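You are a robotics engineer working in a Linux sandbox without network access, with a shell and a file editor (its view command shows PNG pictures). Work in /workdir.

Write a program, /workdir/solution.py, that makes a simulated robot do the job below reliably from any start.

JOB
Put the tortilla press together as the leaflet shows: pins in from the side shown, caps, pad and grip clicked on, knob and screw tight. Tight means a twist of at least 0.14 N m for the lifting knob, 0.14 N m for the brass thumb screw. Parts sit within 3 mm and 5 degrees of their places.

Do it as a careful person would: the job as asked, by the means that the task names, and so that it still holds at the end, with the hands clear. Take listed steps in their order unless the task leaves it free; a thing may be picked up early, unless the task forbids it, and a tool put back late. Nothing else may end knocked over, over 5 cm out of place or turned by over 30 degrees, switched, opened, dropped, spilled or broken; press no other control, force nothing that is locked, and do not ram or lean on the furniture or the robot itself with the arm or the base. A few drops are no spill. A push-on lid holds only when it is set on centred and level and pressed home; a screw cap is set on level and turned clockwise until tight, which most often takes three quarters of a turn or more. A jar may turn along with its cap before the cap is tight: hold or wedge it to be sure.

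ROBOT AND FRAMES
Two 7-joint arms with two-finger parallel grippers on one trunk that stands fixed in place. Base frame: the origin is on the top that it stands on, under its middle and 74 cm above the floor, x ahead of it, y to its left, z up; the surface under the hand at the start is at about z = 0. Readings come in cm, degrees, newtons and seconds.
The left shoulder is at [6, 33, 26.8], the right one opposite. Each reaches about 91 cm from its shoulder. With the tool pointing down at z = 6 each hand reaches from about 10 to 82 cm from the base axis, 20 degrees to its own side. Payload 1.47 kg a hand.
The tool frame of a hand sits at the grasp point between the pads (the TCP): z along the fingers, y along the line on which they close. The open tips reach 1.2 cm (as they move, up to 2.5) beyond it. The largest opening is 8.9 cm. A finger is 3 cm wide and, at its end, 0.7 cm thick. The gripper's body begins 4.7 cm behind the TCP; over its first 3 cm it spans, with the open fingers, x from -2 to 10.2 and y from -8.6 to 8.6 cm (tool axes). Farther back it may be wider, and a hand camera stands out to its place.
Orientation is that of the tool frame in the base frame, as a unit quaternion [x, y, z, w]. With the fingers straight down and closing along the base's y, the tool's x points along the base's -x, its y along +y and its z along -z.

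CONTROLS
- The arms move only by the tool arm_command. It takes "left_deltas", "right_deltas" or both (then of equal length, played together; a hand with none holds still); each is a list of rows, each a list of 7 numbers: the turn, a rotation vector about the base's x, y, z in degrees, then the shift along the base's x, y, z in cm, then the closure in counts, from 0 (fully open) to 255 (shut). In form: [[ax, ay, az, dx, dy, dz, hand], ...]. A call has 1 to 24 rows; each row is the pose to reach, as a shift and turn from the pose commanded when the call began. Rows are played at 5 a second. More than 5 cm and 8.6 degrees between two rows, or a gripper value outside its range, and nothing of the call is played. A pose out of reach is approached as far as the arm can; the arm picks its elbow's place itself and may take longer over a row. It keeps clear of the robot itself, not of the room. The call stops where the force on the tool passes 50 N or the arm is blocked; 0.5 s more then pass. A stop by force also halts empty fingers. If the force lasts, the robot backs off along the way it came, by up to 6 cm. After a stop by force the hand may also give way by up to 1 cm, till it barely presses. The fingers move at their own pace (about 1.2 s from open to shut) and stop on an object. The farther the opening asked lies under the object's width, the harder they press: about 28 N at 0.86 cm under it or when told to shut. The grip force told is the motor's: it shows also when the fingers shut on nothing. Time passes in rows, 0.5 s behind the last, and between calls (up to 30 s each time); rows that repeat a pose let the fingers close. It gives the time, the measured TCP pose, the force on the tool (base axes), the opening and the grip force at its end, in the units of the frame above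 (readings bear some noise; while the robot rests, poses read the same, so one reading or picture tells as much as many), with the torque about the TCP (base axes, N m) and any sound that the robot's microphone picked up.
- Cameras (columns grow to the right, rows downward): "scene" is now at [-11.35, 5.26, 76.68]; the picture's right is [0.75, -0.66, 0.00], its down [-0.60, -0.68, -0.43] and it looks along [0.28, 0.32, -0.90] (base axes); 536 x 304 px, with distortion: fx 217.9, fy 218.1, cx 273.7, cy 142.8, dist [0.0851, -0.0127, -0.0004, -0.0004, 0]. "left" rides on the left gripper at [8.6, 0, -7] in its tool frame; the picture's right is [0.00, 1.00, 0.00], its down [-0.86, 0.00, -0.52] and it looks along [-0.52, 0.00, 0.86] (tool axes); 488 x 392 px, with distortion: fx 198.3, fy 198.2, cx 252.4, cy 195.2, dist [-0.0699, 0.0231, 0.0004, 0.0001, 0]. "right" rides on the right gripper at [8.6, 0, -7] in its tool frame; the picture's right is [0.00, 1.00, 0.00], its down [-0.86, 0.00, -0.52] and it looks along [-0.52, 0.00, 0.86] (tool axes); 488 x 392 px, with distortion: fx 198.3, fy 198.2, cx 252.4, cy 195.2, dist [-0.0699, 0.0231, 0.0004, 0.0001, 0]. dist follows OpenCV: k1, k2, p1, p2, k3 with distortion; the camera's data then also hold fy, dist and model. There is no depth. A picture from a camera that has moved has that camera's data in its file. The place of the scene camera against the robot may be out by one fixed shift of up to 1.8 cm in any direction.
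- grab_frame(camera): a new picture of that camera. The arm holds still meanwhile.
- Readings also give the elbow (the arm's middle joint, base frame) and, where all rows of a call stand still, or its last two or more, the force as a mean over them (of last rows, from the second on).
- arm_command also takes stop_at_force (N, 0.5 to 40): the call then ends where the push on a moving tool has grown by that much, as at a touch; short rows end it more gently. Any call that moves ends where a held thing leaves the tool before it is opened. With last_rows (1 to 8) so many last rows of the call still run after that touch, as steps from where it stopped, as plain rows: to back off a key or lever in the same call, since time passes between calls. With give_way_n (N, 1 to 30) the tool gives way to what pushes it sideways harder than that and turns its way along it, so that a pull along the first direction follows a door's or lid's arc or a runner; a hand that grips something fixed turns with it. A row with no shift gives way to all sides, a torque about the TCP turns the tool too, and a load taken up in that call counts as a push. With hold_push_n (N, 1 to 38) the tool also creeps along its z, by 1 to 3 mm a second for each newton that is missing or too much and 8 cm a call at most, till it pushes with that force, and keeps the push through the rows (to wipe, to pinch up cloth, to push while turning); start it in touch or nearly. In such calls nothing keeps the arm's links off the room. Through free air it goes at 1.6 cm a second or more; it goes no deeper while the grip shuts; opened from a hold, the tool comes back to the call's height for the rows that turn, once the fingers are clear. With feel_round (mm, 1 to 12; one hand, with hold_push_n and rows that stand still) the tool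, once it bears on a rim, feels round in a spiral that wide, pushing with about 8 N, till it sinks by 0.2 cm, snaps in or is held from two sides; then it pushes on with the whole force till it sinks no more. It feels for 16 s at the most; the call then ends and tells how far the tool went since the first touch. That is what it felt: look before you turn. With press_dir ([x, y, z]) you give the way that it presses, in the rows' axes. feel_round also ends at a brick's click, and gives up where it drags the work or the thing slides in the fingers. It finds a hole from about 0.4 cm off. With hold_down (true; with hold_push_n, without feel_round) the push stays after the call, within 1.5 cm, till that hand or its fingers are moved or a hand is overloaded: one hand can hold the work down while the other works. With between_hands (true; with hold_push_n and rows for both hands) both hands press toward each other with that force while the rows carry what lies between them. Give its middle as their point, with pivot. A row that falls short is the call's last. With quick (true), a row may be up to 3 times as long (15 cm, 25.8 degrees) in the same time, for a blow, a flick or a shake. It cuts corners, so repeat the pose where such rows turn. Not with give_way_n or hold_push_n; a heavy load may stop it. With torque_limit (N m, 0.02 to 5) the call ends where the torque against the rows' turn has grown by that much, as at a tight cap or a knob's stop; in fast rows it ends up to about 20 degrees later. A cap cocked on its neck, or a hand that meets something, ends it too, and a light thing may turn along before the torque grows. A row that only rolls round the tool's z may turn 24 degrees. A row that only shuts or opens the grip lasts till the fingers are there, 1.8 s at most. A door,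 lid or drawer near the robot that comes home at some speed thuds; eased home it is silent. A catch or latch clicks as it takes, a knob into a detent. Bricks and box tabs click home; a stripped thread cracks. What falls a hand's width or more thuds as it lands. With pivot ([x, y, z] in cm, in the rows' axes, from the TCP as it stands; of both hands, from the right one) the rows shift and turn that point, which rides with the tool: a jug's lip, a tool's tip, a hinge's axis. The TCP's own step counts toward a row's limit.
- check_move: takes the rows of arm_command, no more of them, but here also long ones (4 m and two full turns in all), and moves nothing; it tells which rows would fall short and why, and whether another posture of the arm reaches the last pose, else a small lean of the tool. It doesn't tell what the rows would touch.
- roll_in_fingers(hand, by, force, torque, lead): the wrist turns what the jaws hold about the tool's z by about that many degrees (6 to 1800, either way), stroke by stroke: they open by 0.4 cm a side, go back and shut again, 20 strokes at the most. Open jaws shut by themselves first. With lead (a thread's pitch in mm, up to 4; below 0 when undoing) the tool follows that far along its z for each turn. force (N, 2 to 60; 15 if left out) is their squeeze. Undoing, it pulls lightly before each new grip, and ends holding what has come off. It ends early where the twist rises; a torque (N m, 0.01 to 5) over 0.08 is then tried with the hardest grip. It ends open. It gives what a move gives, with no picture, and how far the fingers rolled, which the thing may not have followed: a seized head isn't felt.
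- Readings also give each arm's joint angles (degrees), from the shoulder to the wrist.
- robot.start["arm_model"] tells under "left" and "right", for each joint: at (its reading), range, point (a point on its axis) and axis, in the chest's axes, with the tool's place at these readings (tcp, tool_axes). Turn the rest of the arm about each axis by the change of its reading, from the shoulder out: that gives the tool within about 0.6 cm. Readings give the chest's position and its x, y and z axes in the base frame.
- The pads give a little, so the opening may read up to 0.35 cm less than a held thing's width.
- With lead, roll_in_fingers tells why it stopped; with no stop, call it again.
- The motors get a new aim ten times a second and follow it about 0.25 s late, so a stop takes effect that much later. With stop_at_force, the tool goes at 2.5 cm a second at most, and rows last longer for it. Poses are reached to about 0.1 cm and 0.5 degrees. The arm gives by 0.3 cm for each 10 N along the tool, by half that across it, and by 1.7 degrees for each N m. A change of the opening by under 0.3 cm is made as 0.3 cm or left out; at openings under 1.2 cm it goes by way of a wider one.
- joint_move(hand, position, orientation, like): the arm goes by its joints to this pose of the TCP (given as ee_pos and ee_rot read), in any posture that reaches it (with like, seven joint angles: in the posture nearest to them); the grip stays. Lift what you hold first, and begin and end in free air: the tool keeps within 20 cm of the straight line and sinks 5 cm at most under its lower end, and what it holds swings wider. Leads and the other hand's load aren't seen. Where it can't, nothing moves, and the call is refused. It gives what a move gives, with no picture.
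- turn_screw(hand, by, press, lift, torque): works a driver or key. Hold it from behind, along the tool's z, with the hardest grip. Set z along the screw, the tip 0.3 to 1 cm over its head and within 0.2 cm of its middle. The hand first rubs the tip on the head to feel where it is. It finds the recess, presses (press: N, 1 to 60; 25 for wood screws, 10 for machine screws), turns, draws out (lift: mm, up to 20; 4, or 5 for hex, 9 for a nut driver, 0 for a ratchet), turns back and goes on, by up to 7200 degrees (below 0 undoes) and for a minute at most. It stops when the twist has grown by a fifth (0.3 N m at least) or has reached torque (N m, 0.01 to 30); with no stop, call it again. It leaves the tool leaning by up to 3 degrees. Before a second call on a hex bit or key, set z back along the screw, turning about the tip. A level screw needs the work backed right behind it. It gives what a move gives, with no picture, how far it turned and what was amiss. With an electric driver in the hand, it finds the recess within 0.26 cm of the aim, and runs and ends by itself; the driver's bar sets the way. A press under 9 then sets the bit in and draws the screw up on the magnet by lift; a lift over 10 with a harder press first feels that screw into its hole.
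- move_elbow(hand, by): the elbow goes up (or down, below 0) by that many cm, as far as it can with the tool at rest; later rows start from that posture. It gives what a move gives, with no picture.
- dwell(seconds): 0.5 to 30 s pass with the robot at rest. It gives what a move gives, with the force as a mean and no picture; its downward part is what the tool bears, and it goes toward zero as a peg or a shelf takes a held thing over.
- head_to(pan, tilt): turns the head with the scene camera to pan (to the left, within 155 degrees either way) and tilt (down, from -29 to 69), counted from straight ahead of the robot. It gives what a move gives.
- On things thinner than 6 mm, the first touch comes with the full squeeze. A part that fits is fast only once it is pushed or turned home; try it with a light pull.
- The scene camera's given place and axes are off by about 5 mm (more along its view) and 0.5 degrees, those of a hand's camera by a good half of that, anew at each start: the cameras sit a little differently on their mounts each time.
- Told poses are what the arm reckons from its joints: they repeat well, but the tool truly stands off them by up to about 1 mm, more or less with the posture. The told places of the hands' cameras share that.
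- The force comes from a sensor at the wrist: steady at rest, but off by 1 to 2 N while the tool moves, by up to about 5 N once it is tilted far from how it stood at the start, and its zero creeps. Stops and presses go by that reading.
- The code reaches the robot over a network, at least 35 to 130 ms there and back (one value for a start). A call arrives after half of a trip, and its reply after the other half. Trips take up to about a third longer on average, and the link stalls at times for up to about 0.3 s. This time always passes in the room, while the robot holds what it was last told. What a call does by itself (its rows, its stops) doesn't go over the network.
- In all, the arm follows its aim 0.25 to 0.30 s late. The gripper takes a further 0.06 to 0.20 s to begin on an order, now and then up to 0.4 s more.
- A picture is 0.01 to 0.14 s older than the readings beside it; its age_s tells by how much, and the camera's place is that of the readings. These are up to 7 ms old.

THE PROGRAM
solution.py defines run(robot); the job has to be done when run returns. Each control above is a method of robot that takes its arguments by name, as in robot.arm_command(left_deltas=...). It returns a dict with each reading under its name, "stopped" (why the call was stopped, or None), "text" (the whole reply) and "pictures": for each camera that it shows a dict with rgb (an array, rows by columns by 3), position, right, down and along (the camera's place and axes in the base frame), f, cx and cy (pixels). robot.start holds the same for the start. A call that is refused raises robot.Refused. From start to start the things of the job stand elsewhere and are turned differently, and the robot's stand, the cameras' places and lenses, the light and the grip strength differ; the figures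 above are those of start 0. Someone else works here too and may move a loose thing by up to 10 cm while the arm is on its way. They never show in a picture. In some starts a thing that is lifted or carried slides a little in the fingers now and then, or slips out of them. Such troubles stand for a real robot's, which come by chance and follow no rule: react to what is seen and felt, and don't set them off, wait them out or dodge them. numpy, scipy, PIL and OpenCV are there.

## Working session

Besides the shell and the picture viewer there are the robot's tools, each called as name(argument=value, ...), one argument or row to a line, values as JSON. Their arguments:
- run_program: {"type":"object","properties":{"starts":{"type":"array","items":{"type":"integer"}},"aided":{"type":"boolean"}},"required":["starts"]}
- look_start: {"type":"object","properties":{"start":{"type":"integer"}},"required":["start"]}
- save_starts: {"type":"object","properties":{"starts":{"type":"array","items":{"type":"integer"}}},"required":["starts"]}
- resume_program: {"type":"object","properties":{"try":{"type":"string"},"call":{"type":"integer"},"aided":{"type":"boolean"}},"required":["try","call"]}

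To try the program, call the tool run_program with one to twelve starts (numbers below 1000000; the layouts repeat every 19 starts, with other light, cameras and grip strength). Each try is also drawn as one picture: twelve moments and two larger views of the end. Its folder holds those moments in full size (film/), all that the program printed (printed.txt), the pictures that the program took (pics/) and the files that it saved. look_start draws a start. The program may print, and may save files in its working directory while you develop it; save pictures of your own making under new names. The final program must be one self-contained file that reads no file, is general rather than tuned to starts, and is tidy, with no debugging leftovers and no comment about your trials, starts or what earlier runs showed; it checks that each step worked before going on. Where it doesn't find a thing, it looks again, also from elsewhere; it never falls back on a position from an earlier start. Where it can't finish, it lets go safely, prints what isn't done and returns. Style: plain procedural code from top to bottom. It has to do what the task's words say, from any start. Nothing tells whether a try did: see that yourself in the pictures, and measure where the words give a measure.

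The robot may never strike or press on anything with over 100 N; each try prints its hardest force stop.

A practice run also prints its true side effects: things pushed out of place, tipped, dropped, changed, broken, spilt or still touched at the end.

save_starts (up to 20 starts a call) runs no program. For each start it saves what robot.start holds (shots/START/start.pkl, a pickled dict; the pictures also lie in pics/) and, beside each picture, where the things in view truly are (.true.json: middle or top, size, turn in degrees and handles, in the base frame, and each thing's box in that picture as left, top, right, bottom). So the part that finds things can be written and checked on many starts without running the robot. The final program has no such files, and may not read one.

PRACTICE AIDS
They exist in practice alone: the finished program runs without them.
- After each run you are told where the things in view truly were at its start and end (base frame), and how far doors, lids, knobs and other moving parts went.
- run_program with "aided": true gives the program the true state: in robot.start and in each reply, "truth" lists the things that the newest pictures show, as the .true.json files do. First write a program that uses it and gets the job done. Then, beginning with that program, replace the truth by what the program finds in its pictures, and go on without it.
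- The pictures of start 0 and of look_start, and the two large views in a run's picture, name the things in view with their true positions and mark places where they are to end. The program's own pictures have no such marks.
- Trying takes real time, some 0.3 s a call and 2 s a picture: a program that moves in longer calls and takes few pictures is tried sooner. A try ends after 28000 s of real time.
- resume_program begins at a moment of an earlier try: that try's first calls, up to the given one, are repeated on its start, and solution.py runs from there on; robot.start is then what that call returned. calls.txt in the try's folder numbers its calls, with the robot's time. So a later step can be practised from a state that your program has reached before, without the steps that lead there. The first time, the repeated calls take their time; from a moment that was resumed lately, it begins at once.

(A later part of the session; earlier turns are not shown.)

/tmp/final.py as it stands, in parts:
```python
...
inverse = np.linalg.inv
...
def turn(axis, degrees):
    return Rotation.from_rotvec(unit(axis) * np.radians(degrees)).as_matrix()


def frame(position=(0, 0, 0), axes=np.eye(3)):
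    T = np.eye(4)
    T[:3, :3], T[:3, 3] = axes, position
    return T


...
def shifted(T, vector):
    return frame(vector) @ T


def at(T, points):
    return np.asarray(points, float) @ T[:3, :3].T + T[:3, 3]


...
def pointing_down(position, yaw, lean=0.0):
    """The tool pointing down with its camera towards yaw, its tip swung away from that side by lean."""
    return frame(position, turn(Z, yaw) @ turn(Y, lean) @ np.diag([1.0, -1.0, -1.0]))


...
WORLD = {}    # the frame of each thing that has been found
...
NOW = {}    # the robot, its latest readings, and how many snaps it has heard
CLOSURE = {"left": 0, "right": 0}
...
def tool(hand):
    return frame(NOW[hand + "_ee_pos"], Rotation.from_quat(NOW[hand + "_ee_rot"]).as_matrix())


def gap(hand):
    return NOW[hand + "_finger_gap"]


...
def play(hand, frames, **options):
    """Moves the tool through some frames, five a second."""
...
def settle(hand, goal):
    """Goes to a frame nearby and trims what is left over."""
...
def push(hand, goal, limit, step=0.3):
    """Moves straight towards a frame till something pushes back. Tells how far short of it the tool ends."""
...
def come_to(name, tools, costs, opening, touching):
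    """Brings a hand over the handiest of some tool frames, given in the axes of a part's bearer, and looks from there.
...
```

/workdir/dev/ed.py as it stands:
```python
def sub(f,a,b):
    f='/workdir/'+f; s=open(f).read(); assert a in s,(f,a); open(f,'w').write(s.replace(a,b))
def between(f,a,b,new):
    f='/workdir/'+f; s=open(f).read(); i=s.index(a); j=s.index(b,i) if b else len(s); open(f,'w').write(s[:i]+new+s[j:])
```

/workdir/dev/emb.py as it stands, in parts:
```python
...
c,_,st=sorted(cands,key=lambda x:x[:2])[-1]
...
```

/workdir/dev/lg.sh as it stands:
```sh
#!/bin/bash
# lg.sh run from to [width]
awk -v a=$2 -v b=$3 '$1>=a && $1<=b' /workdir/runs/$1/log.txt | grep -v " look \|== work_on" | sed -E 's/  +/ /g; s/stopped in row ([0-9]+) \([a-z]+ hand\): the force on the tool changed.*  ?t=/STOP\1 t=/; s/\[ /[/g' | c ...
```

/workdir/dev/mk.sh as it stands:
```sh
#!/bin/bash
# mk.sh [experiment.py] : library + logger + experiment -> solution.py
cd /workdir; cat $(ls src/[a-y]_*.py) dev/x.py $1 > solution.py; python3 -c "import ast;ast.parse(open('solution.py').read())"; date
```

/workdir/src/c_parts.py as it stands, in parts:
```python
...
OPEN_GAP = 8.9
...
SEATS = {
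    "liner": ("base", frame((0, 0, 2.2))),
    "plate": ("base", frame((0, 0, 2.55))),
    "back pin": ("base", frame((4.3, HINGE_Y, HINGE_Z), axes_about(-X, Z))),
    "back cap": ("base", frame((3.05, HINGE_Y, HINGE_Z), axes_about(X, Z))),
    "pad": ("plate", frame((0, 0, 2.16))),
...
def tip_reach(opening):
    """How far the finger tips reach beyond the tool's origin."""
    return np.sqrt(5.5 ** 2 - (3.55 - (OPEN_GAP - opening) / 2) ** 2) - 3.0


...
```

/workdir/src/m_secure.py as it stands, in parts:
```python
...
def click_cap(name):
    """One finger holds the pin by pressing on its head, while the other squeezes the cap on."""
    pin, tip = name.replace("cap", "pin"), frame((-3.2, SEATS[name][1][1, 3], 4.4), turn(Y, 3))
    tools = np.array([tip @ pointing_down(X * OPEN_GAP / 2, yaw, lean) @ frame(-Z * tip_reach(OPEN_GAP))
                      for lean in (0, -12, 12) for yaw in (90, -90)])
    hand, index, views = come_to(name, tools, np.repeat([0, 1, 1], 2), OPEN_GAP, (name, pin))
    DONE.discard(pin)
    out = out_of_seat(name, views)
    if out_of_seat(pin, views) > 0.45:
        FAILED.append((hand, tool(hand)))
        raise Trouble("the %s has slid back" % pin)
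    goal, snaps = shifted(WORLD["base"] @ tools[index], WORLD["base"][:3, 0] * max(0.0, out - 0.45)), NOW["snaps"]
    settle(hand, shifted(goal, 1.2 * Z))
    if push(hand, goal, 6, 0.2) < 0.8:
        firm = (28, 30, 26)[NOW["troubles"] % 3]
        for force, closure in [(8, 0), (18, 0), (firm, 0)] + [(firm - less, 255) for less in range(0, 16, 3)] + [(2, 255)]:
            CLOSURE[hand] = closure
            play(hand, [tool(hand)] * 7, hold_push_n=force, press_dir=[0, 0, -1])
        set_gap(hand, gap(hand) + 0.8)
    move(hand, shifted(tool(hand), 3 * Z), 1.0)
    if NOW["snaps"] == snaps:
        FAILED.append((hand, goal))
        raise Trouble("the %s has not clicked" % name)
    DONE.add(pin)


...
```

```bash
cd /workdir && grep -H "has not clicked" runs/04[145]_*/printed.txt; dev/lg.sh 045_start66 112 140 170; echo; dev/lg.sh 045_start94 138 160 170
```

```text
runs/041_start58/printed.txt:[162 294] back cap: the back cap has not clicked
runs/041_start58/printed.txt:[187 350] back cap: the back cap has not clicked
runs/041_start58/printed.txt:[213 406] back cap: the back cap has not clicked
runs/045_start66/printed.txt:[134 249] back cap: the back cap has not clicked
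runs/045_start66/printed.txt:[378 939] front cap: the front cap has not clicked
runs/045_start67/printed.txt:[443 1032] front cap: the front cap has not clicked
runs/045_start94/printed.txt:[158 286] back cap: the back cap has not clicked
 112 201.4 load share 0.68 n5 moved [-0.07 0. -0. ] turned [-0. 0. 0.] ERR [0.01 0.03 0.03] tilt 90/90 TAKEN ERR [0.01 0.09 0.03] tilt 90/90 s0 0.68
 112 201.4 refit base True share 0.75 col 0.83 [32.93 10.69 0. ] x-93.9 z[0. 0. 1.] ERR [-0.07 -0.11 0.24] yaw 0.1
 113 204.1 push left 0.06 lim 6 at [42.03 2.61 5.79]
 114 204.1 refit base True share 0.71 col 0.86 [32.94 10.68 0. ] x-93.9 z[0. 0. 1.] ERR [-0.06 -0.12 0.24] yaw 0.1 cpu 1.3
 115 208.7 push left 0.04 lim 6 at [42.11 4.23 5.72]
 117 211.7 let go
 118 214.9 travelled left [42.38 8.73 10.41] x-4.1 z[0.01 0.05 -1. ] q[52. 6. -17. 132. -1. 44. 32.]
 120 216.7 refit base True share 0.81 col 0.48 [32.88 10.77 0. ] x-94.2 z[0. 0. 1.] ERR [-0.12 -0.03 0.24] yaw -0.2
 120 216.7 refit back cap True share 0.88 col 0.83 [42.3 7.09 3.57] x-94.6 z[-0.07 -1. -0. ] ERR [-0.07 0.21 0.07] tilt 90/90
 120 216.7 out_of_seat back cap -0.02
 120 216.7 refit back pin True share 0.93 col 0.62 [42.16 5.83 3.61] x85.2 z[0.08 1. -0.01] ERR [-0.08 -0.04 0.06] tilt 91/90
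 120 216.7 out_of_seat back pin 0.00
 122 220.7 push left 0.06 lim 6 at [42.37 8.79 5.42]
 123 220.7 . arm_c l [42.39, 8.79, 5.15] F [-1.8 1.6 8.6] gap 8.93 t=222.7
 124 222.7 . arm_c l [42.48, 8.92, 5.01] F [-5.8 5.7 17.8] gap 8.95 t=224.7
 125 224.7 . arm_c l [42.57, 9.17, 4.84] F [-8.7 10.9 28. ] gap 9.05 t=226.7
 126 226.7 . arm_c l [42.62, 9.01, 5.36] F [-6.8 7.5 26.7] gap 8.04 t=233.4
 127 233.4 . arm_c l [42.64, 8.97, 5.41] F [-6.2 6.5 25.3] gap 7.97 t=235.4
 128 235.4 . arm_c l [42.62, 8.94, 5.48] F [-4.4 6.1 20.9] gap 7.87 t=237.4
 129 237.4 . arm_c l [42.62, 8.94, 5.49] F [-3.1 5.7 18.5] gap 7.87 t=239.4
 130 239.4 . arm_c l [42.62, 8.95, 5.51] F [-2.2 5.5 16.2] gap 7.87 t=241.4
 131 241.4 . arm_c l [42.62, 8.97, 5.52] F [-0.3 5. 11.6] gap 7.85 t=243.4
 132 243.4 . arm_c l [42.66, 9.02, 5.66] F [4. 2.9 1.8] gap 7.61 t=245.4
 134 248.6 PRINT back cap: the back cap has not clicked
 135 251.8 travelled left [42.77 14.95 10.15] x-93.9 z[-0. 0. -1.] q[43. 0. -17. 139. 0. 40. -68.]
 137 253.4 refit base True share 0.80 col 0.82 [32.94 10.76 0. ] x-94.1 z[0. 0. 1.] ERR [-0.06 0.06 0.24] yaw -0.1
 137 253.4 refit back pin True share 0.92 col 0.60 [42.18 5.92 3.59] x-92.3 z[0.08 1. 0. ] ERR [-0.07 -0.14 0.11] tilt 90/90
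 137 253.4 out_of_seat back pin 0.10
 139 257.3 push left 0.03 lim 6 at [42.85 14.98 5.19]
 140 258.6 closed on back pin gap 1.51 at [42.86 14.99 5.19] x-94.3 z[0. 0. -1.]

 139 241.0 let go
 142 251.3 travelled left [45.1 30.1 10.39] x-168.9 z[-0.01 0.05 -1. ] q[22. -3. -16. 142. -5. 41. -159.]
 144 252.9 refit base True share 0.87 col 0.84 [35.48 29.66 0. ] x-79.1 z[0. 0. 1.] ERR [-0.02 0.06 0.24] yaw -0.1
 144 252.9 refit back cap True share 0.94 col 0.93 [45.45 28.39 3.55] x-78.9 z[0.19 -0.98 -0. ] ERR [-0.08 0.02 0.04] tilt 90/90
 144 252.9 out_of_seat back cap 0.09
 144 252.9 refit back pin True share 0.91 col 0.70 [45.76 27.19 3.61] x101.9 z[-0.2 0.98 -0.01] ERR [0.05 -0.15 0.09] tilt 90/90
 144 252.9 out_of_seat back pin -0.08
 146 257.0 push left 0.05 lim 6 at [45.15 30.19 5.41]
 147 257.0 . arm_c l [45.24, 30.24, 5.1] F [-2.4 0.9 8. ] gap 8.93 t=259.1
 148 259.1 . arm_c l [45.31, 30.38, 4.98] F [-6.9 3.8 18.2] gap 8.95 t=261.1
 149 261.1 . arm_c l [45.29, 30.64, 4.79] F [-11.3 8.2 28.3] gap 9.05 t=263.2
 150 263.2 . arm_c l [45.46, 30.55, 5.49] F [-7.3 7. 26.4] gap 7.67 t=270.0
 151 270.0 . arm_c l [45.46, 30.55, 5.5] F [-6.4 5.6 25.5] gap 7.67 t=272.1
 152 272.1 . arm_c l [45.46, 30.55, 5.52] F [-3.8 6. 20.8] gap 7.65 t=274.1
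 153 274.1 . arm_c l [45.45, 30.55, 5.53] F [-3. 6. 18.6] gap 7.65 t=276.2
 154 276.2 . arm_c l [45.46, 30.53, 5.52] F [-1.8 6.5 16.2] gap 7.65 t=278.3
 155 278.3 . arm_c l [45.46, 30.54, 5.55] F [-1.9 5.4 13.7] gap 7.65 t=280.3
 156 280.3 . arm_c l [45.45, 30.56, 5.64] F [2.5 7.3 2.1] gap 7.65 t=282.4
 158 285.6 PRINT back cap: the back cap has not clicked
 159 288.9 travelled left [43.95 36.24 10.22] x-78.9 z[0.01 -0.01 -1. ] q[12. -5. -18. 146. -2. 39. -82.]
```

```bash
cd /workdir && cat dev/t_caps.py; python3 dev/t_caps.py 044 2>&1 | tail -40; python3 dev/t_caps.py 045 2>&1 | tail -40
```

```text
import glob,re,sys
for r in sorted(sum([glob.glob('/workdir/runs/%s_*'%a) for a in sys.argv[1:]],[])):
    L=open(r+'/log.txt').read().split('\n'); name=None
    for i,l in enumerate(L):
        if '== work_on' in l: name=l.split('work_on ')[1]
        if name and 'cap' in name and 'push left' in l and 'gap 8.9' in L[i+1] and ' . arm' in L[i+1]:
            s='';j=i+1
            while ' . arm' in L[j]:
                F=[float(x) for x in re.search(r'F \[([^\]]*)\]',L[j]).group(1).split()]; g=float(re.search(r'gap ([\d.]+)',L[j]).group(1))
                if j>i+2: s+=' | N%4.1f S%4.1f g%.2f%s'%(F[2],(F[0]**2+F[1]**2)**.5,g,'*' if 'snap' in L[j] else ' ')
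                j+=1
            print(r[-11:].replace('start',''),name[0],L[i+1].split()[4],s,'' if '*' in s else 'FAIL')
044_62 b l  | N27.9 S 5.2 g8.99  | N25.1 S 8.9 g8.09* | N25.2 S 8.7 g8.09  | N22.9 S 8.2 g8.03  | N18.9 S 8.2 g7.84  | N17.3 S 6.1 g7.63  | N12.1 S 3.3 g7.63  
044_62 f l  | N28.1 S 9.6 g8.99  | N26.6 S11.5 g8.09* | N24.1 S 9.6 g8.09  | N22.1 S 8.8 g7.97  | N16.0 S 4.7 g7.69  | N15.7 S 4.5 g7.69  | N13.2 S 2.9 g7.69  | N 0.4 S 4.2 g7.60  
044_63 b l  | N27.8 S11.2 g9.05  | N26.9 S 3.6 g7.96* | N25.1 S 3.2 g7.88  | N20.1 S 2.0 g7.88  | N19.7 S 2.0 g7.88  | N17.0 S 2.6 g7.85  | N14.7 S 3.2 g7.85  | N 1.6 S10.1 g7.59  
044_63 f r  | N28.0 S 6.8 g8.97  | N27.4 S 5.3 g8.97  | N26.4 S 6.6 g8.68  | N25.2 S13.8 g7.93* | N19.1 S 8.2 g7.88  | N17.3 S10.3 g7.67  | N12.4 S 5.8 g7.64  | N 2.3 S 4.2 g7.59  
044_68 b r  | N29.8 S 9.8 g8.99  | N27.1 S 6.9 g8.96  | N24.2 S 5.4 g8.96  | N22.9 S 6.0 g8.71  | N21.2 S10.2 g8.00* | N16.8 S 6.5 g7.90  | N12.3 S 5.8 g7.72  
044_68 f r  | N26.9 S 5.6 g8.99  | N26.2 S 4.8 g8.96  | N26.4 S 5.0 g8.96  | N22.5 S 5.6 g8.77  | N21.9 S10.4 g8.12* | N15.1 S 6.3 g8.00  | N13.1 S 6.2 g7.75  
044_69 b l  | N27.1 S 6.5 g9.04  | N28.2 S 3.2 g7.96* | N25.1 S 4.3 g7.96  | N21.5 S 6.0 g7.92  | N18.1 S 8.0 g7.88  | N14.8 S 9.2 g7.88  | N14.5 S 9.7 g7.88  | N 0.9 S13.6 g7.64  
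044_69 f l  | N26.4 S 6.7 g9.00  | N27.1 S 4.8 g8.00* | N24.6 S 2.3 g7.92  | N21.0 S 1.3 g7.88  | N18.9 S 1.0 g7.88  | N16.5 S 1.7 g7.88  | N14.0 S 3.1 g7.88  | N 2.9 S 9.3 g7.64  
044_70 b l  | N27.9 S13.8 g9.04  | N27.1 S 9.7 g7.84* | N23.8 S 7.9 g7.84  | N21.8 S 7.2 g7.80  | N19.7 S 6.5 g7.80  | N15.0 S 4.7 g7.80  | N13.2 S 4.3 g7.80  | N 2.3 S 7.7 g7.64  
044_71 b l  | N27.2 S10.8 g8.99  | N27.6 S10.9 g8.97  | N27.2 S 9.7 g8.51  | N23.6 S 8.6 g8.00* | N19.9 S 5.2 g7.75  | N17.2 S 4.1 g7.75  | N12.6 S 2.2 g7.75  | N 2.2 S 5.9 g7.64  
044_71 f l  | N27.8 S 2.6 g8.99  | N27.5 S 0.9 g8.97  | N25.3 S 1.9 g8.88  | N24.2 S 7.2 g8.44* | N19.6 S11.0 g8.05  | N17.4 S 9.7 g8.00  | N13.1 S 9.4 g7.75  | N 6.5 S 8.5 g7.59  
044_74 b l  | N28.5 S10.5 g8.99  | N27.9 S 9.7 g8.09* | N24.4 S 9.1 g8.04  | N22.6 S 8.5 g7.76  | N20.4 S 7.1 g7.76  | N18.1 S 5.9 g7.73  | N13.3 S 3.3 g7.73  | N 2.5 S 4.3 g7.64  
044_74 f l  | N27.3 S 1.0 g8.99  | N27.9 S 9.5 g8.37* | N23.4 S10.8 g8.04  | N20.0 S 9.1 g8.04  | N18.3 S 9.4 g7.92  | N16.7 S 7.9 g7.64  | N13.6 S 7.9 g7.59  | N 0.7 S11.2 g7.59  
044_75 b l  | N28.2 S12.7 g9.03  | N27.5 S11.1 g7.77* | N23.8 S 9.2 g7.77  | N21.3 S 8.6 g7.77  | N19.0 S 8.0 g7.77  | N16.6 S 7.8 g7.77  | N13.3 S 8.0 g7.69  | N 2.0 S 7.6 g7.69  
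044_75 f r  | N27.4 S 7.5 g9.01  | N28.3 S10.1 g8.67* | N26.9 S15.3 g8.00  | N21.0 S10.2 g8.00  | N20.7 S11.4 g7.92  | N16.0 S 8.9 g7.69  | N13.0 S 6.3 g7.64  | N 1.5 S 4.5 g7.64  
044_76 b l  | N27.8 S 8.0 g8.99  | N27.3 S 6.3 g8.04* | N25.6 S 4.0 g7.89  | N20.5 S 2.6 g7.89  | N18.4 S 1.5 g7.89  | N16.3 S 0.8 g7.89  | N11.6 S 2.4 g7.84  | N 2.2 S 8.3 g7.60  
044_76 f l  | N28.3 S 6.4 g9.04  | N27.0 S 4.3 g7.96* | N25.9 S 4.7 g7.92  | N22.6 S 6.3 g7.92  | N19.8 S 7.6 g7.89  | N16.6 S 9.3 g7.89  | N13.0 S10.8 g7.89  | N 2.9 S14.3 g7.60  
044_77 b r  | N27.7 S 9.9 g9.00  | N26.1 S 4.9 g8.93* | N26.3 S 6.8 g8.77  | N24.4 S12.8 g8.12  | N19.2 S 9.2 g8.12  | N17.6 S10.0 g7.76  | N12.6 S 5.8 g7.63  | N 1.7 S 4.3 g7.60  
044_77 f r  | N29.1 S 7.3 g8.96  | N26.6 S 3.2 g8.96  | N25.3 S 3.0 g8.93  | N23.8 S 7.2 g8.44* | N19.7 S 8.3 g7.92  | N16.8 S 7.1 g7.76  | N12.5 S 5.0 g7.63  | N 2.4 S 4.3 g7.63  
044_78 b l  | N26.9 S 5.0 g8.99  | N27.3 S 2.9 g7.97* | N24.2 S 3.2 g7.90  | N20.7 S 3.9 g7.90  | N17.6 S 5.2 g7.87  | N14.8 S 6.2 g7.87  | N12.7 S 6.8 g7.84  | N 2.5 S11.5 g7.63  
044_78 f l  | N27.0 S 7.7 g8.99  | N26.8 S 5.5 g7.97* | N24.7 S 4.6 g7.90  | N22.1 S 3.5 g7.87  | N17.4 S 2.5 g7.87  | N17.2 S 2.5 g7.87  | N12.9 S 2.9 g7.87  | N 1.3 S 9.3 g7.60  
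044_79 b l  | N28.8 S10.8 g9.04  | N28.1 S 8.2 g7.75* | N23.4 S 6.1 g7.75  | N20.9 S 4.8 g7.75  | N18.4 S 3.6 g7.75  | N16.3 S 2.7 g7.75  | N10.8 S 4.5 g7.64  | N 2.6 S 7.2 g7.64  
044_79 f l  | N28.7 S10.9 g8.99  | N26.3 S 5.5 g7.91* | N26.2 S 5.9 g7.91  | N22.9 S 6.8 g7.88  | N16.4 S 8.4 g7.88  | N16.3 S 8.4 g7.88  | N13.2 S 9.5 g7.88  | N 0.6 S13.1 g7.59  
045_64 b l  | N27.8 S11.1 g8.96  | N27.5 S12.1 g7.88  | N26.6 S12.3 g7.88  | N22.1 S12.3 g7.80* | N20.8 S11.4 g7.80  | N14.8 S10.9 g7.71  | N11.8 S10.7 g7.71  | N 2.1 S11.7 g7.60  
045_64 f l  | N27.6 S12.1 g9.04  | N26.9 S 9.2 g7.76* | N26.4 S 9.0 g7.76  | N22.3 S 7.9 g7.76  | N17.9 S 7.2 g7.76  | N15.5 S 6.8 g7.76  | N14.1 S 6.2 g7.71  | N 2.3 S 6.3 g7.60  
045_65 b r  | N27.4 S 9.7 g9.00  | N27.0 S 8.5 g8.96  | N27.3 S11.3 g8.63* | N21.8 S 9.9 g8.12  | N18.8 S 8.2 g8.08  | N17.2 S10.0 g7.72  | N13.8 S 6.0 g7.68  | N 2.1 S 4.3 g7.60  
045_66 b l  | N28.0 S13.9 g9.05  | N26.7 S10.1 g8.04  | N25.3 S 9.0 g7.97  | N20.9 S 7.5 g7.87  | N18.5 S 6.5 g7.87  | N16.2 S 5.9 g7.87  | N11.6 S 5.0 g7.85  | N 1.8 S 4.9 g7.61  FAIL
045_67 b l  | N27.9 S 7.4 g8.99  | N27.2 S 4.8 g7.96* | N24.7 S 3.6 g7.91  | N22.4 S 2.9 g7.89  | N19.6 S 2.7 g7.89  | N16.9 S 2.9 g7.89  | N12.2 S 4.4 g7.89  | N 2.8 S 7.6 g7.59  
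045_67 f r  | N29.8 S10.3 g9.04  | N28.6 S 7.3 g8.97* | N27.8 S 8.2 g8.92  | N26.8 S15.9 g8.23  | N21.2 S12.0 g8.23  | N19.0 S10.1 g8.21  | N16.6 S11.4 g7.68  | N 1.8 S 4.7 g7.64  
045_72 b l  | N27.8 S11.4 g9.00  | N26.8 S 8.8 g7.85* | N23.8 S 7.4 g7.70  | N21.4 S 6.3 g7.70  | N19.1 S 5.1 g7.67  | N16.6 S 4.2 g7.67  | N11.7 S 2.3 g7.67  | N 2.4 S 5.2 g7.63  
045_72 f l  | N25.2 S 5.0 g9.00  | N27.8 S12.4 g7.99* | N24.8 S 8.7 g7.96  | N21.9 S 8.8 g7.96  | N18.9 S 8.7 g7.96  | N17.3 S 7.9 g7.63  | N13.6 S 9.5 g7.63  | N 2.4 S14.3 g7.60  
045_73 b l  | N27.1 S 6.7 g9.04  | N25.7 S 4.3 g7.87* | N25.3 S 4.5 g7.87  | N20.7 S 2.8 g7.87  | N18.2 S 2.6 g7.87  | N15.9 S 3.0 g7.87  | N11.7 S 5.4 g7.84  | N 3.6 S10.6 g7.64  
045_73 f r  | N26.6 S 5.3 g8.99  | N26.9 S 4.3 g8.96  | N26.8 S 7.1 g8.65* | N22.8 S11.1 g8.01  | N18.9 S 7.2 g8.01  | N17.1 S 9.0 g7.73  | N14.0 S 5.9 g7.64  | N 1.3 S 6.2 g7.64  
045_80 b l  | N27.9 S13.4 g9.00  | N27.0 S 9.0 g7.84* | N24.0 S 8.4 g7.84  | N21.1 S 7.8 g7.84  | N17.9 S 7.4 g7.80  | N18.3 S 7.9 g7.80  | N12.0 S 7.7 g7.80  | N 3.5 S 7.6 g7.60  
045_80 f l  | N27.9 S10.8 g9.00  | N26.6 S11.3 g8.04* | N24.4 S10.2 g7.99  | N22.8 S 7.8 g7.76  | N18.0 S 5.4 g7.76  | N15.8 S 4.1 g7.76  | N13.1 S 2.6 g7.76  | N 2.7 S 6.8 g7.60  
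045_81 b l  | N30.3 S 6.2 g9.01  | N28.6 S 8.3 g8.57* | N25.3 S 9.0 g8.07  | N21.9 S 7.4 g8.07  | N19.2 S 8.1 g7.81  | N16.8 S 5.7 g7.64  | N15.1 S 5.0 g7.64  
045_81 f l  | N30.2 S 9.8 g9.01  | N26.0 S 8.8 g7.96* | N26.6 S10.0 g7.88  | N22.4 S 8.0 g7.71  | N20.6 S 6.1 g7.64  | N15.9 S 3.7 g7.64  | N13.4 S 2.0 g7.64  | N 1.7 S 4.6 g7.60  
045_88 b l  | N27.5 S 5.7 g9.04  | N26.9 S 2.6 g7.96* | N23.5 S 2.7 g7.92  | N23.1 S 2.2 g7.88  | N19.7 S 3.4 g7.88  | N16.7 S 4.5 g7.88  | N13.5 S 6.0 g7.88  | N 0.4 S12.5 g7.60  
045_88 f l  | N28.0 S 7.1 g9.00  | N27.6 S 6.4 g7.96* | N25.1 S 5.0 g7.92  | N20.6 S 2.4 g7.88  | N18.4 S 1.4 g7.88  | N16.4 S 0.7 g7.88  | N11.8 S 2.5 g7.85  | N 3.8 S 6.5 g7.60  
045_90 b l  | N28.0 S10.2 g9.00  | N27.6 S10.0 g7.99* | N25.4 S 9.3 g7.97  | N22.9 S 6.5 g7.71  | N17.8 S 4.0 g7.69  | N15.2 S 2.9 g7.71  | N12.8 S 2.0 g7.69  
045_90 f l  | N27.9 S 1.1 g9.00  | N27.6 S 9.1 g8.32* | N26.0 S12.3 g7.97  | N22.7 S11.4 g7.97  | N20.3 S11.6 g7.80  | N16.2 S 8.9 g7.71  | N13.7 S 8.6 g7.69  | N 1.8 S 9.3 g7.64  
045_93 b l  | N26.8 S10.3 g9.00  | N26.9 S10.8 g8.95  | N26.3 S10.3 g8.71  | N23.1 S 8.5 g8.07* | N18.6 S 5.6 g7.77  | N16.5 S 3.7 g7.77  | N11.7 S 2.0 g7.77  | N 0.5 S 6.4 g7.63  
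045_93 f l  | N27.8 S 8.5 g9.00  | N25.0 S 7.8 g8.95  | N25.1 S 7.8 g8.95  | N23.8 S 6.8 g8.69  | N20.2 S 8.0 g8.01* | N16.7 S 5.5 g7.83  | N13.3 S 4.5 g7.63  
045_94 b l  | N28.3 S14.0 g9.05  | N26.4 S10.1 g7.67  | N25.5 S 8.5 g7.67  | N20.8 S 7.1 g7.65  | N18.6 S 6.7 g7.65  | N16.2 S 6.7 g7.65  | N13.7 S 5.7 g7.65  | N 2.1 S 7.7 g7.65  FAIL
045_94 b l  | N29.7 S13.0 g9.05  | N29.7 S 8.9 g7.95* | N26.8 S 7.3 g7.92  | N24.5 S 6.2 g7.92  | N19.4 S 4.3 g7.88  | N17.0 S 3.6 g7.88  | N15.2 S 3.7 g7.88  | N 0.9 S 8.2 g7.60  
045_94 f r  | N28.1 S 8.2 g9.00  | N28.0 S 8.4 g8.85  | N28.2 S13.1 g8.40* | N23.2 S12.2 g8.00  | N19.4 S10.1 g7.72  | N16.9 S 8.5 g7.67  | N12.2 S 4.6 g7.65  | N 1.9 S 4.7 g7.65  
```

```bash
cd /workdir && cat > dev/e64.py <<'E'
def exp(robot):
    name=NAME; NOW['troubles']=0
    pin, tip = name.replace("cap", "pin"), frame((X0, SEATS[name][1][1, 3], 4.4), turn(Y, TILT))
    tools = np.array([tip @ pointing_down(X * OPEN_GAP / 2, yaw, lean) @ frame(-Z * tip_reach(OPEN_GAP)) for lean in (0, -12, 12) for yaw in (90, -90)])
    hand, index, views = come_to(name, tools, np.repeat([0, 1, 1], 2), OPEN_GAP, (name, pin))
    B=WORLD['base']; goal=B@tools[index]
    def rep(s):
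        NOW['truth']=NOW['robot'].grab_frame(camera=hand)['truth']
        tr=[(t['name'][:3],at(inverse(B),t['centre']).round(2)) for t in NOW['truth'] if t['name'] in ('hinge pin','pin cap') and t['centre'][2]>3]
        T=inverse(B)@tool(hand); g=gap(hand)
        ends=sorted((at(T,(0,s*g/2,tip_reach(g))).round(2).tolist() for s in (-1,1)))
        _print(s,'F',(B[:3,:3].T@NOW[hand+'_force']).round(1),'g',g,'A',ends[0][0],round(ends[0][1]-tip[1,3],2),ends[0][2],'B',ends[1][::2],*['%s %.2f'%(n,c[0]) for n,c in tr if c[1]*tip[1,3]>0],'SNAP' if NOW['snaps']>sn else '')
    sn=NOW['snaps']
    settle(hand, shifted(goal, 1.2 * Z)); push(hand, goal, 6, 0.2); rep(hand)
    for force, closure, k, bias in STAGES:
        CLOSURE[hand] = closure
        d=k*(np.array(NOW[hand+'_force'])*[1,1,0]-B[:3,0]*bias)
        play(hand, [shifted(tool(hand),d)] * 7, hold_push_n=force, press_dir=[0, 0, -1]); rep('%d %s'%(force,(B[:3,:3].T@d)[:2].round(2)))
        if NOW['snaps']>sn: break
NAME='back cap'; X0=-3.2; TILT=3
STAGES=[(8,0,0,0),(18,0,0,0),(28,0,0,0),(28,0,0.02,4),(28,255,0,0),(25,255,0,0),(22,255,0,0),(19,255,0,0)]
E
python3 dev/emb.py 045_start66 117 dev/e64.py
```

```text
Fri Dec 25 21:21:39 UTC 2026
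state of call 117
```

resume_program(
  try="045_start66",
  call=117,
  aided=true,
)

```text
start 66: the program ran to its end; ended at 242 s after 22 calls; force stops 0; side effects: press base is still touched; press pin1 is still touched; press cap1 is still touched; picture: runs/048_start66/film.png
truly, at the start (base frame, cm): press base middle [33.0, 10.8, 2.4], turned -94.0 degrees; press liner middle [41.4, 30.1, 1.2], turned -88.0 degrees; top plate middle [21.9, 32.3, 1.6], turned 8.0 degrees; press lever middle [32.7, -8.5, 3.3], turned -90.0 degrees; hinge pin middle [22.6, -17.8, 2.1], turned -180.0 degrees; hinge pin middle [27.6, -17.8, 2.1], turned -180.0 degrees; pin cap middle [22.6, -24.9, 1.6], turned 180.0 degrees; pin cap middle [27.6, -24.9, 1.6], turned 180.0 degrees; lever pad middle [40.1, -25.9, 1.5], turned -162.0 degrees; lifting knob middle [7.7, 6.2, 1.5], turned -138.0 degrees; brass thumb screw middle [37.5, -3.0, 1.3], turned 48.0 degrees; lever grip middle [39.7, -15.1, 1.9], turned -90.0 degrees; press leaflet middle [63.4, 7.5, 13.3], turned -90.0 degrees; parts board middle [34.0, -16.0, 2.6], turned -90.0 degrees; rubber pad middle [22.2, 30.9, 0.1], turned -82.0 degrees; sausage slice middle [35.5, -32.7, 1.5], turned -90.0 degrees
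truly, at the end (base frame, cm): press base middle [33.0, 10.8, 2.4], turned -94.0 degrees; press liner middle [32.8, 9.3, 3.4], turned -94.0 degrees; top plate middle [34.4, 10.6, 4.0], turned -94.0 degrees; press lever middle [32.8, -8.5, 3.3], turned -90.0 degrees; hinge pin middle [22.6, -17.8, 2.1], turned -180.0 degrees; hinge pin middle [42.6, 10.4, 3.6], turned -179.0 degrees; pin cap middle [22.7, -24.9, 1.6], turned 180.0 degrees; pin cap middle [42.2, 6.1, 3.8], turned -164.0 degrees; lever pad middle [40.1, -25.9, 1.5], turned -162.0 degrees; lifting knob middle [7.7, 6.2, 1.5], turned -138.0 degrees; brass thumb screw middle [37.5, -3.0, 1.3], turned 48.0 degrees; lever grip middle [39.7, -15.1, 1.9], turned -90.0 degrees; press leaflet middle [63.4, 7.5, 13.3], turned -90.0 degrees; parts board middle [34.0, -16.0, 2.6], turned -90.0 degrees; rubber pad middle [22.2, 30.9, 0.1], turned -82.0 degrees; cheese cube middle [42.0, -38.7, 1.7], turned -82.0 degrees
left F [-0.   0.2  0. ] g 8.88 A -3.24 -0.03 4.41 B [5.63, 3.91] hin -0.35 pin 4.06 
8 [0. 0.] F [-2.1 -3.4  9.2] g 8.93 A -3.35 0.01 4.23 B [5.57, 3.68] hin -0.35 pin 4.07 
18 [0. 0.] F [-4.7 -5.6 17.2] g 8.93 A -3.37 0.02 4.19 B [5.53, 3.52] hin -0.35 pin 4.07 
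28 [0. 0.] F [-10.7  -9.5  28. ] g 9.0 A -3.7 0.08 4.11 B [5.26, 3.3] hin -0.35 pin 4.07 
28 [-0.29 -0.19] F [-6.6 -5.8 28.5] g 9.05 A -3.78 0.06 4.11 B [5.23, 3.33] hin -0.35 pin 4.07 
28 [0. 0.] F [-4.2 -6.3 26.9] g 8.11 A -3.19 0.06 4.18 B [4.88, 3.44] hin -0.35 pin 4.07 
25 [0. 0.] F [-3.7 -5.3 24.3] g 8.11 A -3.19 0.06 4.2 B [4.89, 3.47] hin -0.35 pin 4.07 
22 [0. 0.] F [-3.3 -4.2 22.5] g 8.09 A -3.17 0.08 4.23 B [4.89, 3.52] hin -0.35 pin 4.07 
19 [0. 0.] F [-2.  -0.9 17.6] g 7.75 A -2.97 0.14 4.23 B [4.75, 3.59] hin -0.35 pin 3.97 SNAP
[139 242] cpu 1
```

```bash
cd /workdir && python3 dev/emb.py 045_start94 139 dev/e64.py
```

```text
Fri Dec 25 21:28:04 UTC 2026
state of call 139
```

resume_program(
  try="045_start94",
  call=139,
  aided=true,
)

```text
start 94: the program ran to its end; ended at 273 s after 18 calls; force stops 0; side effects: press base is still touched; press pin1 is still touched; press cap1 is still touched; picture: runs/049_start94/film.png
truly, at the start (base frame, cm): press base middle [33.9, 28.7, 2.4], turned -78.0 degrees; press liner middle [40.9, 53.4, 1.2], turned -90.0 degrees; top plate middle [20.0, 51.2, 1.6], turned -88.0 degrees; press lever middle [35.0, 11.0, 3.3], turned -88.0 degrees; hinge pin middle [25.2, 1.2, 2.1], turned -178.0 degrees; hinge pin middle [30.2, 1.4, 2.1], turned -178.0 degrees; pin cap middle [25.6, -5.8, 1.6], turned -178.0 degrees; pin cap middle [30.6, -5.6, 1.6], turned -178.0 degrees; lever pad middle [4.5, 6.5, 0.7], turned 77.0 degrees; lifting knob middle [44.7, -3.9, 2.3], turned 128.0 degrees; brass thumb screw middle [17.8, 9.9, 1.3], turned -14.0 degrees; lever grip middle [42.2, 4.6, 1.9], turned -88.0 degrees; sausage slice middle [42.0, -12.7, 1.5], turned -82.0 degrees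; press leaflet middle [63.4, 27.5, 13.3], turned -90.0 degrees; parts board middle [36.6, 3.5, 2.6], turned -88.0 degrees; sausage slice middle [35.5, -12.7, 1.5], turned -90.0 degrees
truly, at the end (base frame, cm): press base middle [35.5, 29.6, 2.4], turned -79.0 degrees; press liner middle [35.8, 28.1, 3.4], turned -79.0 degrees; top plate middle [36.9, 29.9, 4.0], turned -79.0 degrees; press lever middle [35.0, 11.0, 3.3], turned -88.0 degrees; hinge pin middle [25.3, 1.2, 2.1], turned -178.0 degrees; hinge pin middle [44.8, 31.8, 3.6], turned -164.0 degrees; pin cap middle [25.6, -5.8, 1.6], turned -178.0 degrees; pin cap middle [45.7, 27.6, 3.8], turned -153.0 degrees; lever pad middle [4.5, 6.5, 0.7], turned 77.0 degrees; lifting knob middle [44.7, -3.9, 2.3], turned 129.0 degrees; brass thumb screw middle [17.8, 9.9, 1.3], turned -14.0 degrees; lever grip middle [42.3, 4.6, 1.9], turned -88.0 degrees; press leaflet middle [63.4, 27.5, 13.3], turned -90.0 degrees; parts board middle [36.6, 3.5, 2.6], turned -88.0 degrees; rubber pad middle [22.5, 47.9, 0.1], turned -99.0 degrees; skewer leaflet middle [63.4, -37.0, 13.3], turned -90.0 degrees
left F [ 0.1 -0.4  0.1] g 8.88 A -3.23 0.0 4.39 B [5.64, 3.91] hin -0.34 pin 4.05 
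8 [0. 0.] F [-1.1 -1.8  7.6] g 8.93 A -3.3 0.05 4.22 B [5.61, 3.65] hin -0.34 pin 4.05 
18 [0. 0.] F [-5.1 -5.1 18.1] g 8.95 A -3.4 0.12 4.18 B [5.52, 3.49] hin -0.34 pin 4.05 
28 [0. 0.] F [-9.4 -9.4 29.4] g 9.05 A -3.77 0.13 4.06 B [5.24, 3.23] hin -0.34 pin 4.05 
28 [-0.27 -0.19] F [-7.  -6.3 27.7] g 9.05 A -3.78 0.11 4.07 B [5.23, 3.26] hin -0.34 pin 4.05 
28 [0. 0.] F [-1.3 -6.7 27.7] g 7.8 A -2.95 0.26 4.22 B [4.82, 3.51] hin -0.34 pin 3.96 SNAP
[157 273] cpu 1
```

```bash
cd /workdir && dev/lg.sh 045_start66 358 380 170; echo; dev/lg.sh 045_start67 426 445 170; echo;  dev/lg.sh 045_start66 140 175 170
```

```text
 358 897.7 push left 0.07 lim 6 at [22.85 5.4 5.73]
 360 900.3 let go
 362 904.5 travelled left [23.34 10.14 10.37] x-4.2 z[0. 0.05 -1. ] q[60. -23. -7. 161. -7. 44. 55.]
 364 906.1 refit base True share 0.68 col 0.66 [32.9 10.71 0. ] x-94.5 z[0. 0. 1.] ERR [-0.1 0.01 0.24] yaw -0.5 cpu 1.4
 364 906.1 refit front cap True share 0.95 col 0.74 [23.11 8.36 3.57] x85.4 z[-0.08 -1. 0. ] ERR [-0.05 0.07 0.08] tilt 90/91
 364 906.1 out_of_seat front cap 0.08
 364 906.1 refit front pin True share 0.90 col 0.51 [23.02 7.2 3.61] x85.0 z[0.08 1. -0.01] ERR [-0.01 0.03 0.08] tilt 90/90
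 364 906.1 out_of_seat front pin 0.00
 366 911.5 push left 0.05 lim 6 at [23.22 10.14 5.35]
 367 911.5 . arm_c l [23.26, 10.14, 5.15] F [-2.4 1.5 8.6] gap 8.88 t=913.5
 368 913.5 . arm_c l [23.29, 10.17, 5.04] F [-4.7 4.7 17.4] gap 8.93 t=915.5
 369 915.5 . arm_c l [23.33, 10.26, 4.91] F [-5.9 8.5 27.3] gap 8.95 t=917.5
 370 917.5 . arm_c l [23.37, 10.35, 5.36] F [-5.1 10.9 27.9] gap 8.09 t=924.3
 371 924.3 . arm_c l [23.39, 10.31, 5.46] F [-3.9 9.2 24.4] gap 7.92 t=926.3
 372 926.3 . arm_c l [23.39, 10.31, 5.48] F [-3.1 8.8 21.8] gap 7.92 t=928.3
 373 928.3 . arm_c l [23.39, 10.32, 5.5] F [-2.2 8.4 19.4] gap 7.92 t=930.3
 374 930.3 . arm_c l [23.38, 10.33, 5.48] F [-1.2 7.7 16.3] gap 7.87 t=932.2
 375 932.2 . arm_c l [23.37, 10.34, 5.51] F [0. 7.3 13.5] gap 7.87 t=934.2
 376 934.2 . arm_c l [23.39, 10.45, 5.58] F [3.7 6.7 2.1] gap 7.63 t=936.2
 378 939.2 PRINT front cap: the front cap has not clicked
 379 942.5 travelled left [24.01 16.25 10.14] x-94.6 z[-0.17 0.01 -0.98] q[69. -31. -33. 163. -13. 52. -44.]

 427 997.2 travelled left [24.42 33.21 10.39] x10.9 z[-0.21 0.01 -0.98] q[-19. -42. 22. 170. 15. 63. -2.]
 429 998.9 refit base True share 0.53 col 0.70 [33.31 36.22 0. ] x-79.8 z[0. 0. 1.] ERR [-0.09 -0.18 0.24] yaw -0.8 cpu 1.2
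 429 998.9 refit front cap True share 0.83 col 0.71 [24.55 31.56 3.57] x-171.4 z[0.18 -0.98 0. ] ERR [0.01 0.08 0.07] tilt 90/90
 429 998.9 out_of_seat front cap -0.02
 429 998.9 refit front pin True share 0.70 col 0.55 [24.76 30.35 3.6 ] x100.4 z[-0.18 0.98 -0.01] ERR [0.04 -0.07 0.08] tilt 90/90
 429 998.9 out_of_seat front pin 0.05
 431 1004.1 push left 0.05 lim 6 at [24.48 33.31 5.3 ]
 432 1004.1 . arm_c l [24.64, 33.29, 5.15] F [-0.2 1.1 8.2] gap 8.88 t=1006.1
 433 1006.1 . arm_c l [24.87, 33.44, 4.98] F [0.6 4.6 16.8] gap 8.97 t=1008.1
 434 1008.1 . arm_c l [25.01, 33.46, 4.79] F [-0.5 8.5 27.2] gap 8.97 t=1010.2
 435 1010.2 . arm_c l [25.11, 33.59, 5.29] F [0.9 11.5 26.6] gap 7.96 t=1017.0
 436 1017.0 . arm_c l [25.11, 33.59, 5.3] F [1.2 11.5 25.6] gap 7.96 t=1019.0
 437 1019.0 . arm_c l [25.11, 33.59, 5.31] F [2.6 11.7 22.2] gap 7.96 t=1021.0
 438 1021.0 . arm_c l [25.1, 33.59, 5.33] F [3.5 12.4 19.3] gap 7.96 t=1023.0
 439 1023.0 . arm_c l [25.12, 33.59, 5.35] F [4.3 12.6 16.3] gap 7.96 t=1025.0
 440 1025.0 . arm_c l [25.12, 33.59, 5.38] F [5.3 12.7 12.8] gap 7.91 t=1027.0
 441 1027.0 . arm_c l [24.97, 33.5, 5.57] F [8.3 11.8 2.7] gap 7.59 t=1029.0
 443 1032.3 PRINT front cap: the front cap has not clicked
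 444 1035.6 travelled left [23.4 39.28 10.17] x-79.3 z[-0.17 -0.03 -0.99] q[-12. -43. -8. 173. -7. 60. -92.]

 140 258.6 closed on back pin gap 1.51 at [42.86 14.99 5.19] x-94.3 z[0. 0. -1.]
 141 259.8 push left 0.03 lim 6 at [42.83 14.62 5.18]
 143 262.6 let go
 147 273.7 travelled right [42.43 8.81 10.33] x-4.5 z[-0. 0.05 -1. ] q[40. 23. 9. 109. -2. 46. 54.]
 149 275.5 refit base True share 0.82 col 0.48 [32.88 10.7 0. ] x-94.4 z[0. 0. 1.] ERR [-0.12 -0. 0.24] yaw -0.4
 149 275.5 refit back cap True share 0.83 col 0.86 [42.24 6.76 3.57] x87.1 z[-0.07 -1. 0. ] ERR [-0.03 -0.02 0.07] tilt 90/90
 149 275.5 out_of_seat back cap 0.20
 149 275.5 refit back pin True share 1.00 col 0.61 [42.16 5.58 3.58] x85.3 z[0.08 1. -0. ] ERR [-0.08 -0.08 0.07] tilt 90/90
 149 275.5 out_of_seat back pin -0.13
 151 279.3 push left 0.06 lim 6 at [42.31 8.68 5.36]
 152 279.3 . arm_c r [42.38, 9.09, 4.98] F [-0.4 1.6 7. ] gap 9.0 t=281.3
 153 281.3 . arm_c r [42.49, 9.32, 4.82] F [-4.2 -1.6 18.5] gap 9.0 t=283.3
 154 283.3 . arm_c r [42.49, 9.38, 4.75] F [-9.5 -6.3 29.5] gap 9.0 t=285.3
 155 285.3 . arm_c r [42.5, 9.41, 4.75] F [-8.9 -5.7 29. ] gap 8.95 t=292.1
 156 292.1 . arm_c r [42.5, 9.41, 4.75] F [-7.5 -5.4 28.4] gap 8.95 t=294.1
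 157 294.1 . arm_c r [42.5, 9.41, 4.76] F [-5.7 -1.8 24.2] gap 8.95 t=296.0
 158 296.0 . arm_c r [42.49, 9.41, 4.79] F [-5.9 -2.2 21.5] gap 8.95 t=298.0
 159 298.0 . arm_c r [42.52, 9.09, 5.3] F [-7.8 -6.8 22.9] gap 8.04 ['heard: snap'] t=300.0
 160 300.0 . arm_c r [42.53, 9.0, 5.4] F [-4.4 -4. 15.2] gap 7.92 t=302.0
 163 306.8 make_room 3.0
 163 306.8 roomier 0 from [32.89 10.73 0. ] x-94.3 z[0. 0. 1.] cramp 0.0
 163 306.8 roomier 0 from [32.89 10.73 0. ] x-94.3 z[0. 0. 1.] cramp 0.0
 163 306.8 way_to_shove base None
 164 309.7 travelled right [43.59 -23.94 11.52] x29.8 z[-0.15 -0.08 -0.98] q[14. 1. 1. 134. -3. 54. -13.]
 166 312.2 travelled right [40.16 -21.67 11.48] x90.3 z[0.01 -0.18 -0.98] q[19. -8. 4. 146. -12. 47. -59.]
 169 317.7 travelled right [39.95 -25.82 12.14] x-30.4 z[0.16 -0.09 -0.98] q[2. -19. 14. 158. -5. 34. 49.]
 170 317.7 search pad mark 1.98 [40.15 -25.87 0.83] x3.6 z[0. 0. 1.] ERR [0.05 0.03 0.03] tilt 0/0 cpu 2.1
 170 317.7 fetch pad
 170 317.7 way_to_seat right cost 0.9 start-tool [40.15 -25.87 3.62] x80.0 z[-0. -0. -1.] goal-tool [32.89 10.73 7.5 ] x60.0 z[0. 0. -1.]
 172 325.4 travelled right [40.16 -25.9 11.55] x80.2 z[-0. -0.01 -1. ] q[9. -13. 3. 151. 0. 42. -69.]
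 174 327.0 loose pad mark 1.99 [40.11 -25.85 0.83] x3.5 z[0. 0. 1.] ERR [0.01 0.05 0.03] tilt 0/0
```

```bash
cd /workdir && python3 - <<'E'
s=open('dev/e64.py').read()
s=s[:s.index('STAGES=[')]+"STAGES=[(8,0,0,0),(18,0,0,0),(28,0,0.03,4),(28,0,0.03,4)]+[(f,255,0.03,4) for f in (28,25,22,19,16,13)]+[(2,255,0,0)]\n"
s=s.replace("        if NOW['snaps']>sn: break\n","")
open('dev/e65.py','w').write(s)
E
python3 dev/emb.py 045_start66 117 dev/e65.py
```

```text
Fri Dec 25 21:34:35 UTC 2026
state of call 117
```

resume_program(
  try="045_start66",
  call=117,
  aided=true,
)

```text
start 66: the program ran to its end; ended at 244 s after 28 calls; force stops 0; side effects: press base is still touched; press pin1 is still touched; press cap1 is still touched; picture: runs/050_start66/film.png
truly, at the start (base frame, cm): press base middle [33.0, 10.8, 2.4], turned -94.0 degrees; press liner middle [41.4, 30.1, 1.2], turned -88.0 degrees; top plate middle [21.9, 32.3, 1.6], turned 8.0 degrees; press lever middle [32.7, -8.5, 3.3], turned -90.0 degrees; hinge pin middle [22.6, -17.8, 2.1], turned -180.0 degrees; hinge pin middle [27.6, -17.8, 2.1], turned -180.0 degrees; pin cap middle [22.6, -24.9, 1.6], turned 180.0 degrees; pin cap middle [27.6, -24.9, 1.6], turned 180.0 degrees; lever pad middle [40.1, -25.9, 1.5], turned -162.0 degrees; lifting knob middle [7.7, 6.2, 1.5], turned -138.0 degrees; brass thumb screw middle [37.5, -3.0, 1.3], turned 48.0 degrees; lever grip middle [39.7, -15.1, 1.9], turned -90.0 degrees; press leaflet middle [63.4, 7.5, 13.3], turned -90.0 degrees; parts board middle [34.0, -16.0, 2.6], turned -90.0 degrees; rubber pad middle [22.2, 30.9, 0.1], turned -82.0 degrees; sausage slice middle [35.5, -32.7, 1.5], turned -90.0 degrees
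truly, at the end (base frame, cm): press base middle [33.0, 10.8, 2.4], turned -93.0 degrees; press liner middle [32.8, 9.4, 3.4], turned -93.0 degrees; top plate middle [34.5, 10.6, 4.0], turned -93.0 degrees; press lever middle [32.8, -8.5, 3.3], turned -90.0 degrees; hinge pin middle [22.6, -17.8, 2.1], turned -180.0 degrees; hinge pin middle [42.6, 10.7, 3.6], turned -178.0 degrees; pin cap middle [22.7, -24.9, 1.6], turned 180.0 degrees; pin cap middle [42.3, 6.4, 3.7], turned -174.0 degrees; lever pad middle [40.1, -25.9, 1.5], turned -162.0 degrees; lifting knob middle [7.7, 6.2, 1.5], turned -138.0 degrees; brass thumb screw middle [37.5, -3.0, 1.3], turned 48.0 degrees; lever grip middle [39.7, -15.1, 1.9], turned -90.0 degrees; press leaflet middle [63.4, 7.5, 13.3], turned -90.0 degrees; parts board middle [34.0, -16.0, 2.6], turned -90.0 degrees; rubber pad middle [22.2, 30.9, 0.1], turned -82.0 degrees; cheese cube middle [42.0, -38.7, 1.7], turned -82.0 degrees
left F [0.1 0.4 0. ] g 8.88 A -3.18 0.01 4.43 B [5.69, 3.97] hin -0.34 pin 4.07 
8 [0. 0.] F [-1.1 -2.6  7.9] g 8.88 A -3.18 0.06 4.22 B [5.68, 3.67] hin -0.34 pin 4.07 
18 [0. 0.] F [-5.5 -6.7 17.9] g 8.95 A -3.43 0.07 4.17 B [5.49, 3.48] hin -0.34 pin 4.07 
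28 [-0.29 -0.2 ] F [-5.7 -7.8 27.5] g 9.05 A -3.74 0.07 4.11 B [5.27, 3.33] hin -0.34 pin 4.07 
28 [-0.29 -0.23] F [-4.9 -3.8 27.7] g 9.0 A -3.93 0.05 4.02 B [5.04, 3.28] hin -0.34 pin 4.07 
28 [-0.27 -0.11] F [-1.4 -0.8 25.4] g 8.95 A -3.94 0.02 3.98 B [4.98, 3.29] hin -0.34 pin 4.08 
25 [-0.16 -0.02] F [ 0.7  0.3 24.1] g 8.95 A -3.97 0.07 3.99 B [4.96, 3.32] hin -0.34 pin 4.08 
22 [-0.1   0.01] F [ 2.7 -0.  21.7] g 8.95 A -3.97 0.07 3.98 B [4.95, 3.33] hin -0.34 pin 3.98 
19 [-0.04 -0.  ] F [ 3.3  1.3 19.1] g 8.95 A -3.97 0.07 3.98 B [4.96, 3.35] hin -0.34 pin 3.98 
16 [-0.02  0.04] F [ 6.9  3.  17.3] g 8.57 A -3.7 0.04 4.11 B [4.85, 3.43] hin -0.34 pin 3.98 SNAP
13 [0.09 0.09] F [ 9.   2.  11.6] g 7.92 A -3.18 0.04 4.21 B [4.72, 3.64] hin -0.34 pin 3.88 SNAP
2 [0. 0.] F [10.   6.4  2. ] g 7.61 A -3.11 0.04 4.25 B [4.48, 3.78] hin -0.64 pin 3.67 SNAP
[145 243] cpu 1
```

```bash
cd /workdir && cp -r src old/src_047 && python3 - <<'E'
exec(open('/workdir/dev/ed.py').read())
sub('src/m_secure.py','''    """One finger holds the pin by pressing on its head, while the other squeezes the cap on."""
''','''    """One finger holds the pin by pressing on its head, while the other squeezes the cap on.

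    The fingers shut only as the press eases; the arm gives way sideways, so that their force goes into the cap."""
''')
sub('src/m_secure.py','''    if push(hand, goal, 6, 0.2) < 0.8:
        firm = (28, 30, 26)[NOW["troubles"] % 3]
        for force, closure in [(8, 0), (18, 0), (firm, 0)] + [(firm - less, 255) for less in range(0, 16, 3)] + [(2, 255)]:
            CLOSURE[hand] = closure
            play(hand, [tool(hand)] * 7, hold_push_n=force, press_dir=[0, 0, -1])
''','''    wanted = NOW[hand + "_force"] + 4 * WORLD["base"][:3, 0]
    if push(hand, goal, 6, 0.2) < 0.8:
        firm = (28, 30, 26)[NOW["troubles"] % 3]
        for force, closure in [(8, 0), (18, 0), (firm, 0)] + [(firm - less, 255) for less in range(0, 16, 3)] + [(2, 255)]:
            squeezing = closure and NOW["snaps"] == snaps and (force == firm or gap(hand) < 8.5)
            CLOSURE[hand], aside = closure, (NOW[hand + "_force"] - wanted) * [1, 1, 0] * (0.025 if squeezing else 0)
            play(hand, [shifted(tool(hand), aside)] * 7, hold_push_n=force, press_dir=[0, 0, -1])
''')
E
cat > dev/e66.py <<'E'
def exp(robot):
    name=NAME; NOW['troubles']=0
    global play
    _play=play; sn=NOW['snaps']
    def spy(hand,frames,**k):
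        r=_play(hand,frames,**k)
        if 'hold_push_n' in k:
            B=WORLD['base']; y=SEATS[name][1][1,3]
            NOW['truth']=NOW['robot'].grab_frame(camera=hand)['truth']
            tr=[(t['name'][:3],at(inverse(B),t['centre']).round(2)) for t in NOW['truth'] if t['name'] in ('hinge pin','pin cap') and t['centre'][2]>3]
            T=inverse(B)@tool(hand); g=gap(hand)
            ends=sorted((at(T,(0,s*g/2,tip_reach(g))).round(2).tolist() for s in (-1,1)))
            _print(hand[0],k['hold_push_n'],'F',(B[:3,:3].T@NOW[hand+'_force']).round(1),'g',g,'A',ends[0][::2],'B',ends[1][::2],*['%s %.2f'%(n,c[0]) for n,c in tr if c[1]*y>0],'SNAP' if NOW['snaps']>sn else '')
        return r
    play=spy
    click_cap(name)
NAME='back cap'
E
python3 dev/emb.py 045_start66 117 dev/e66.py
```

```text
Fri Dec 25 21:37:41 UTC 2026
state of call 117
```

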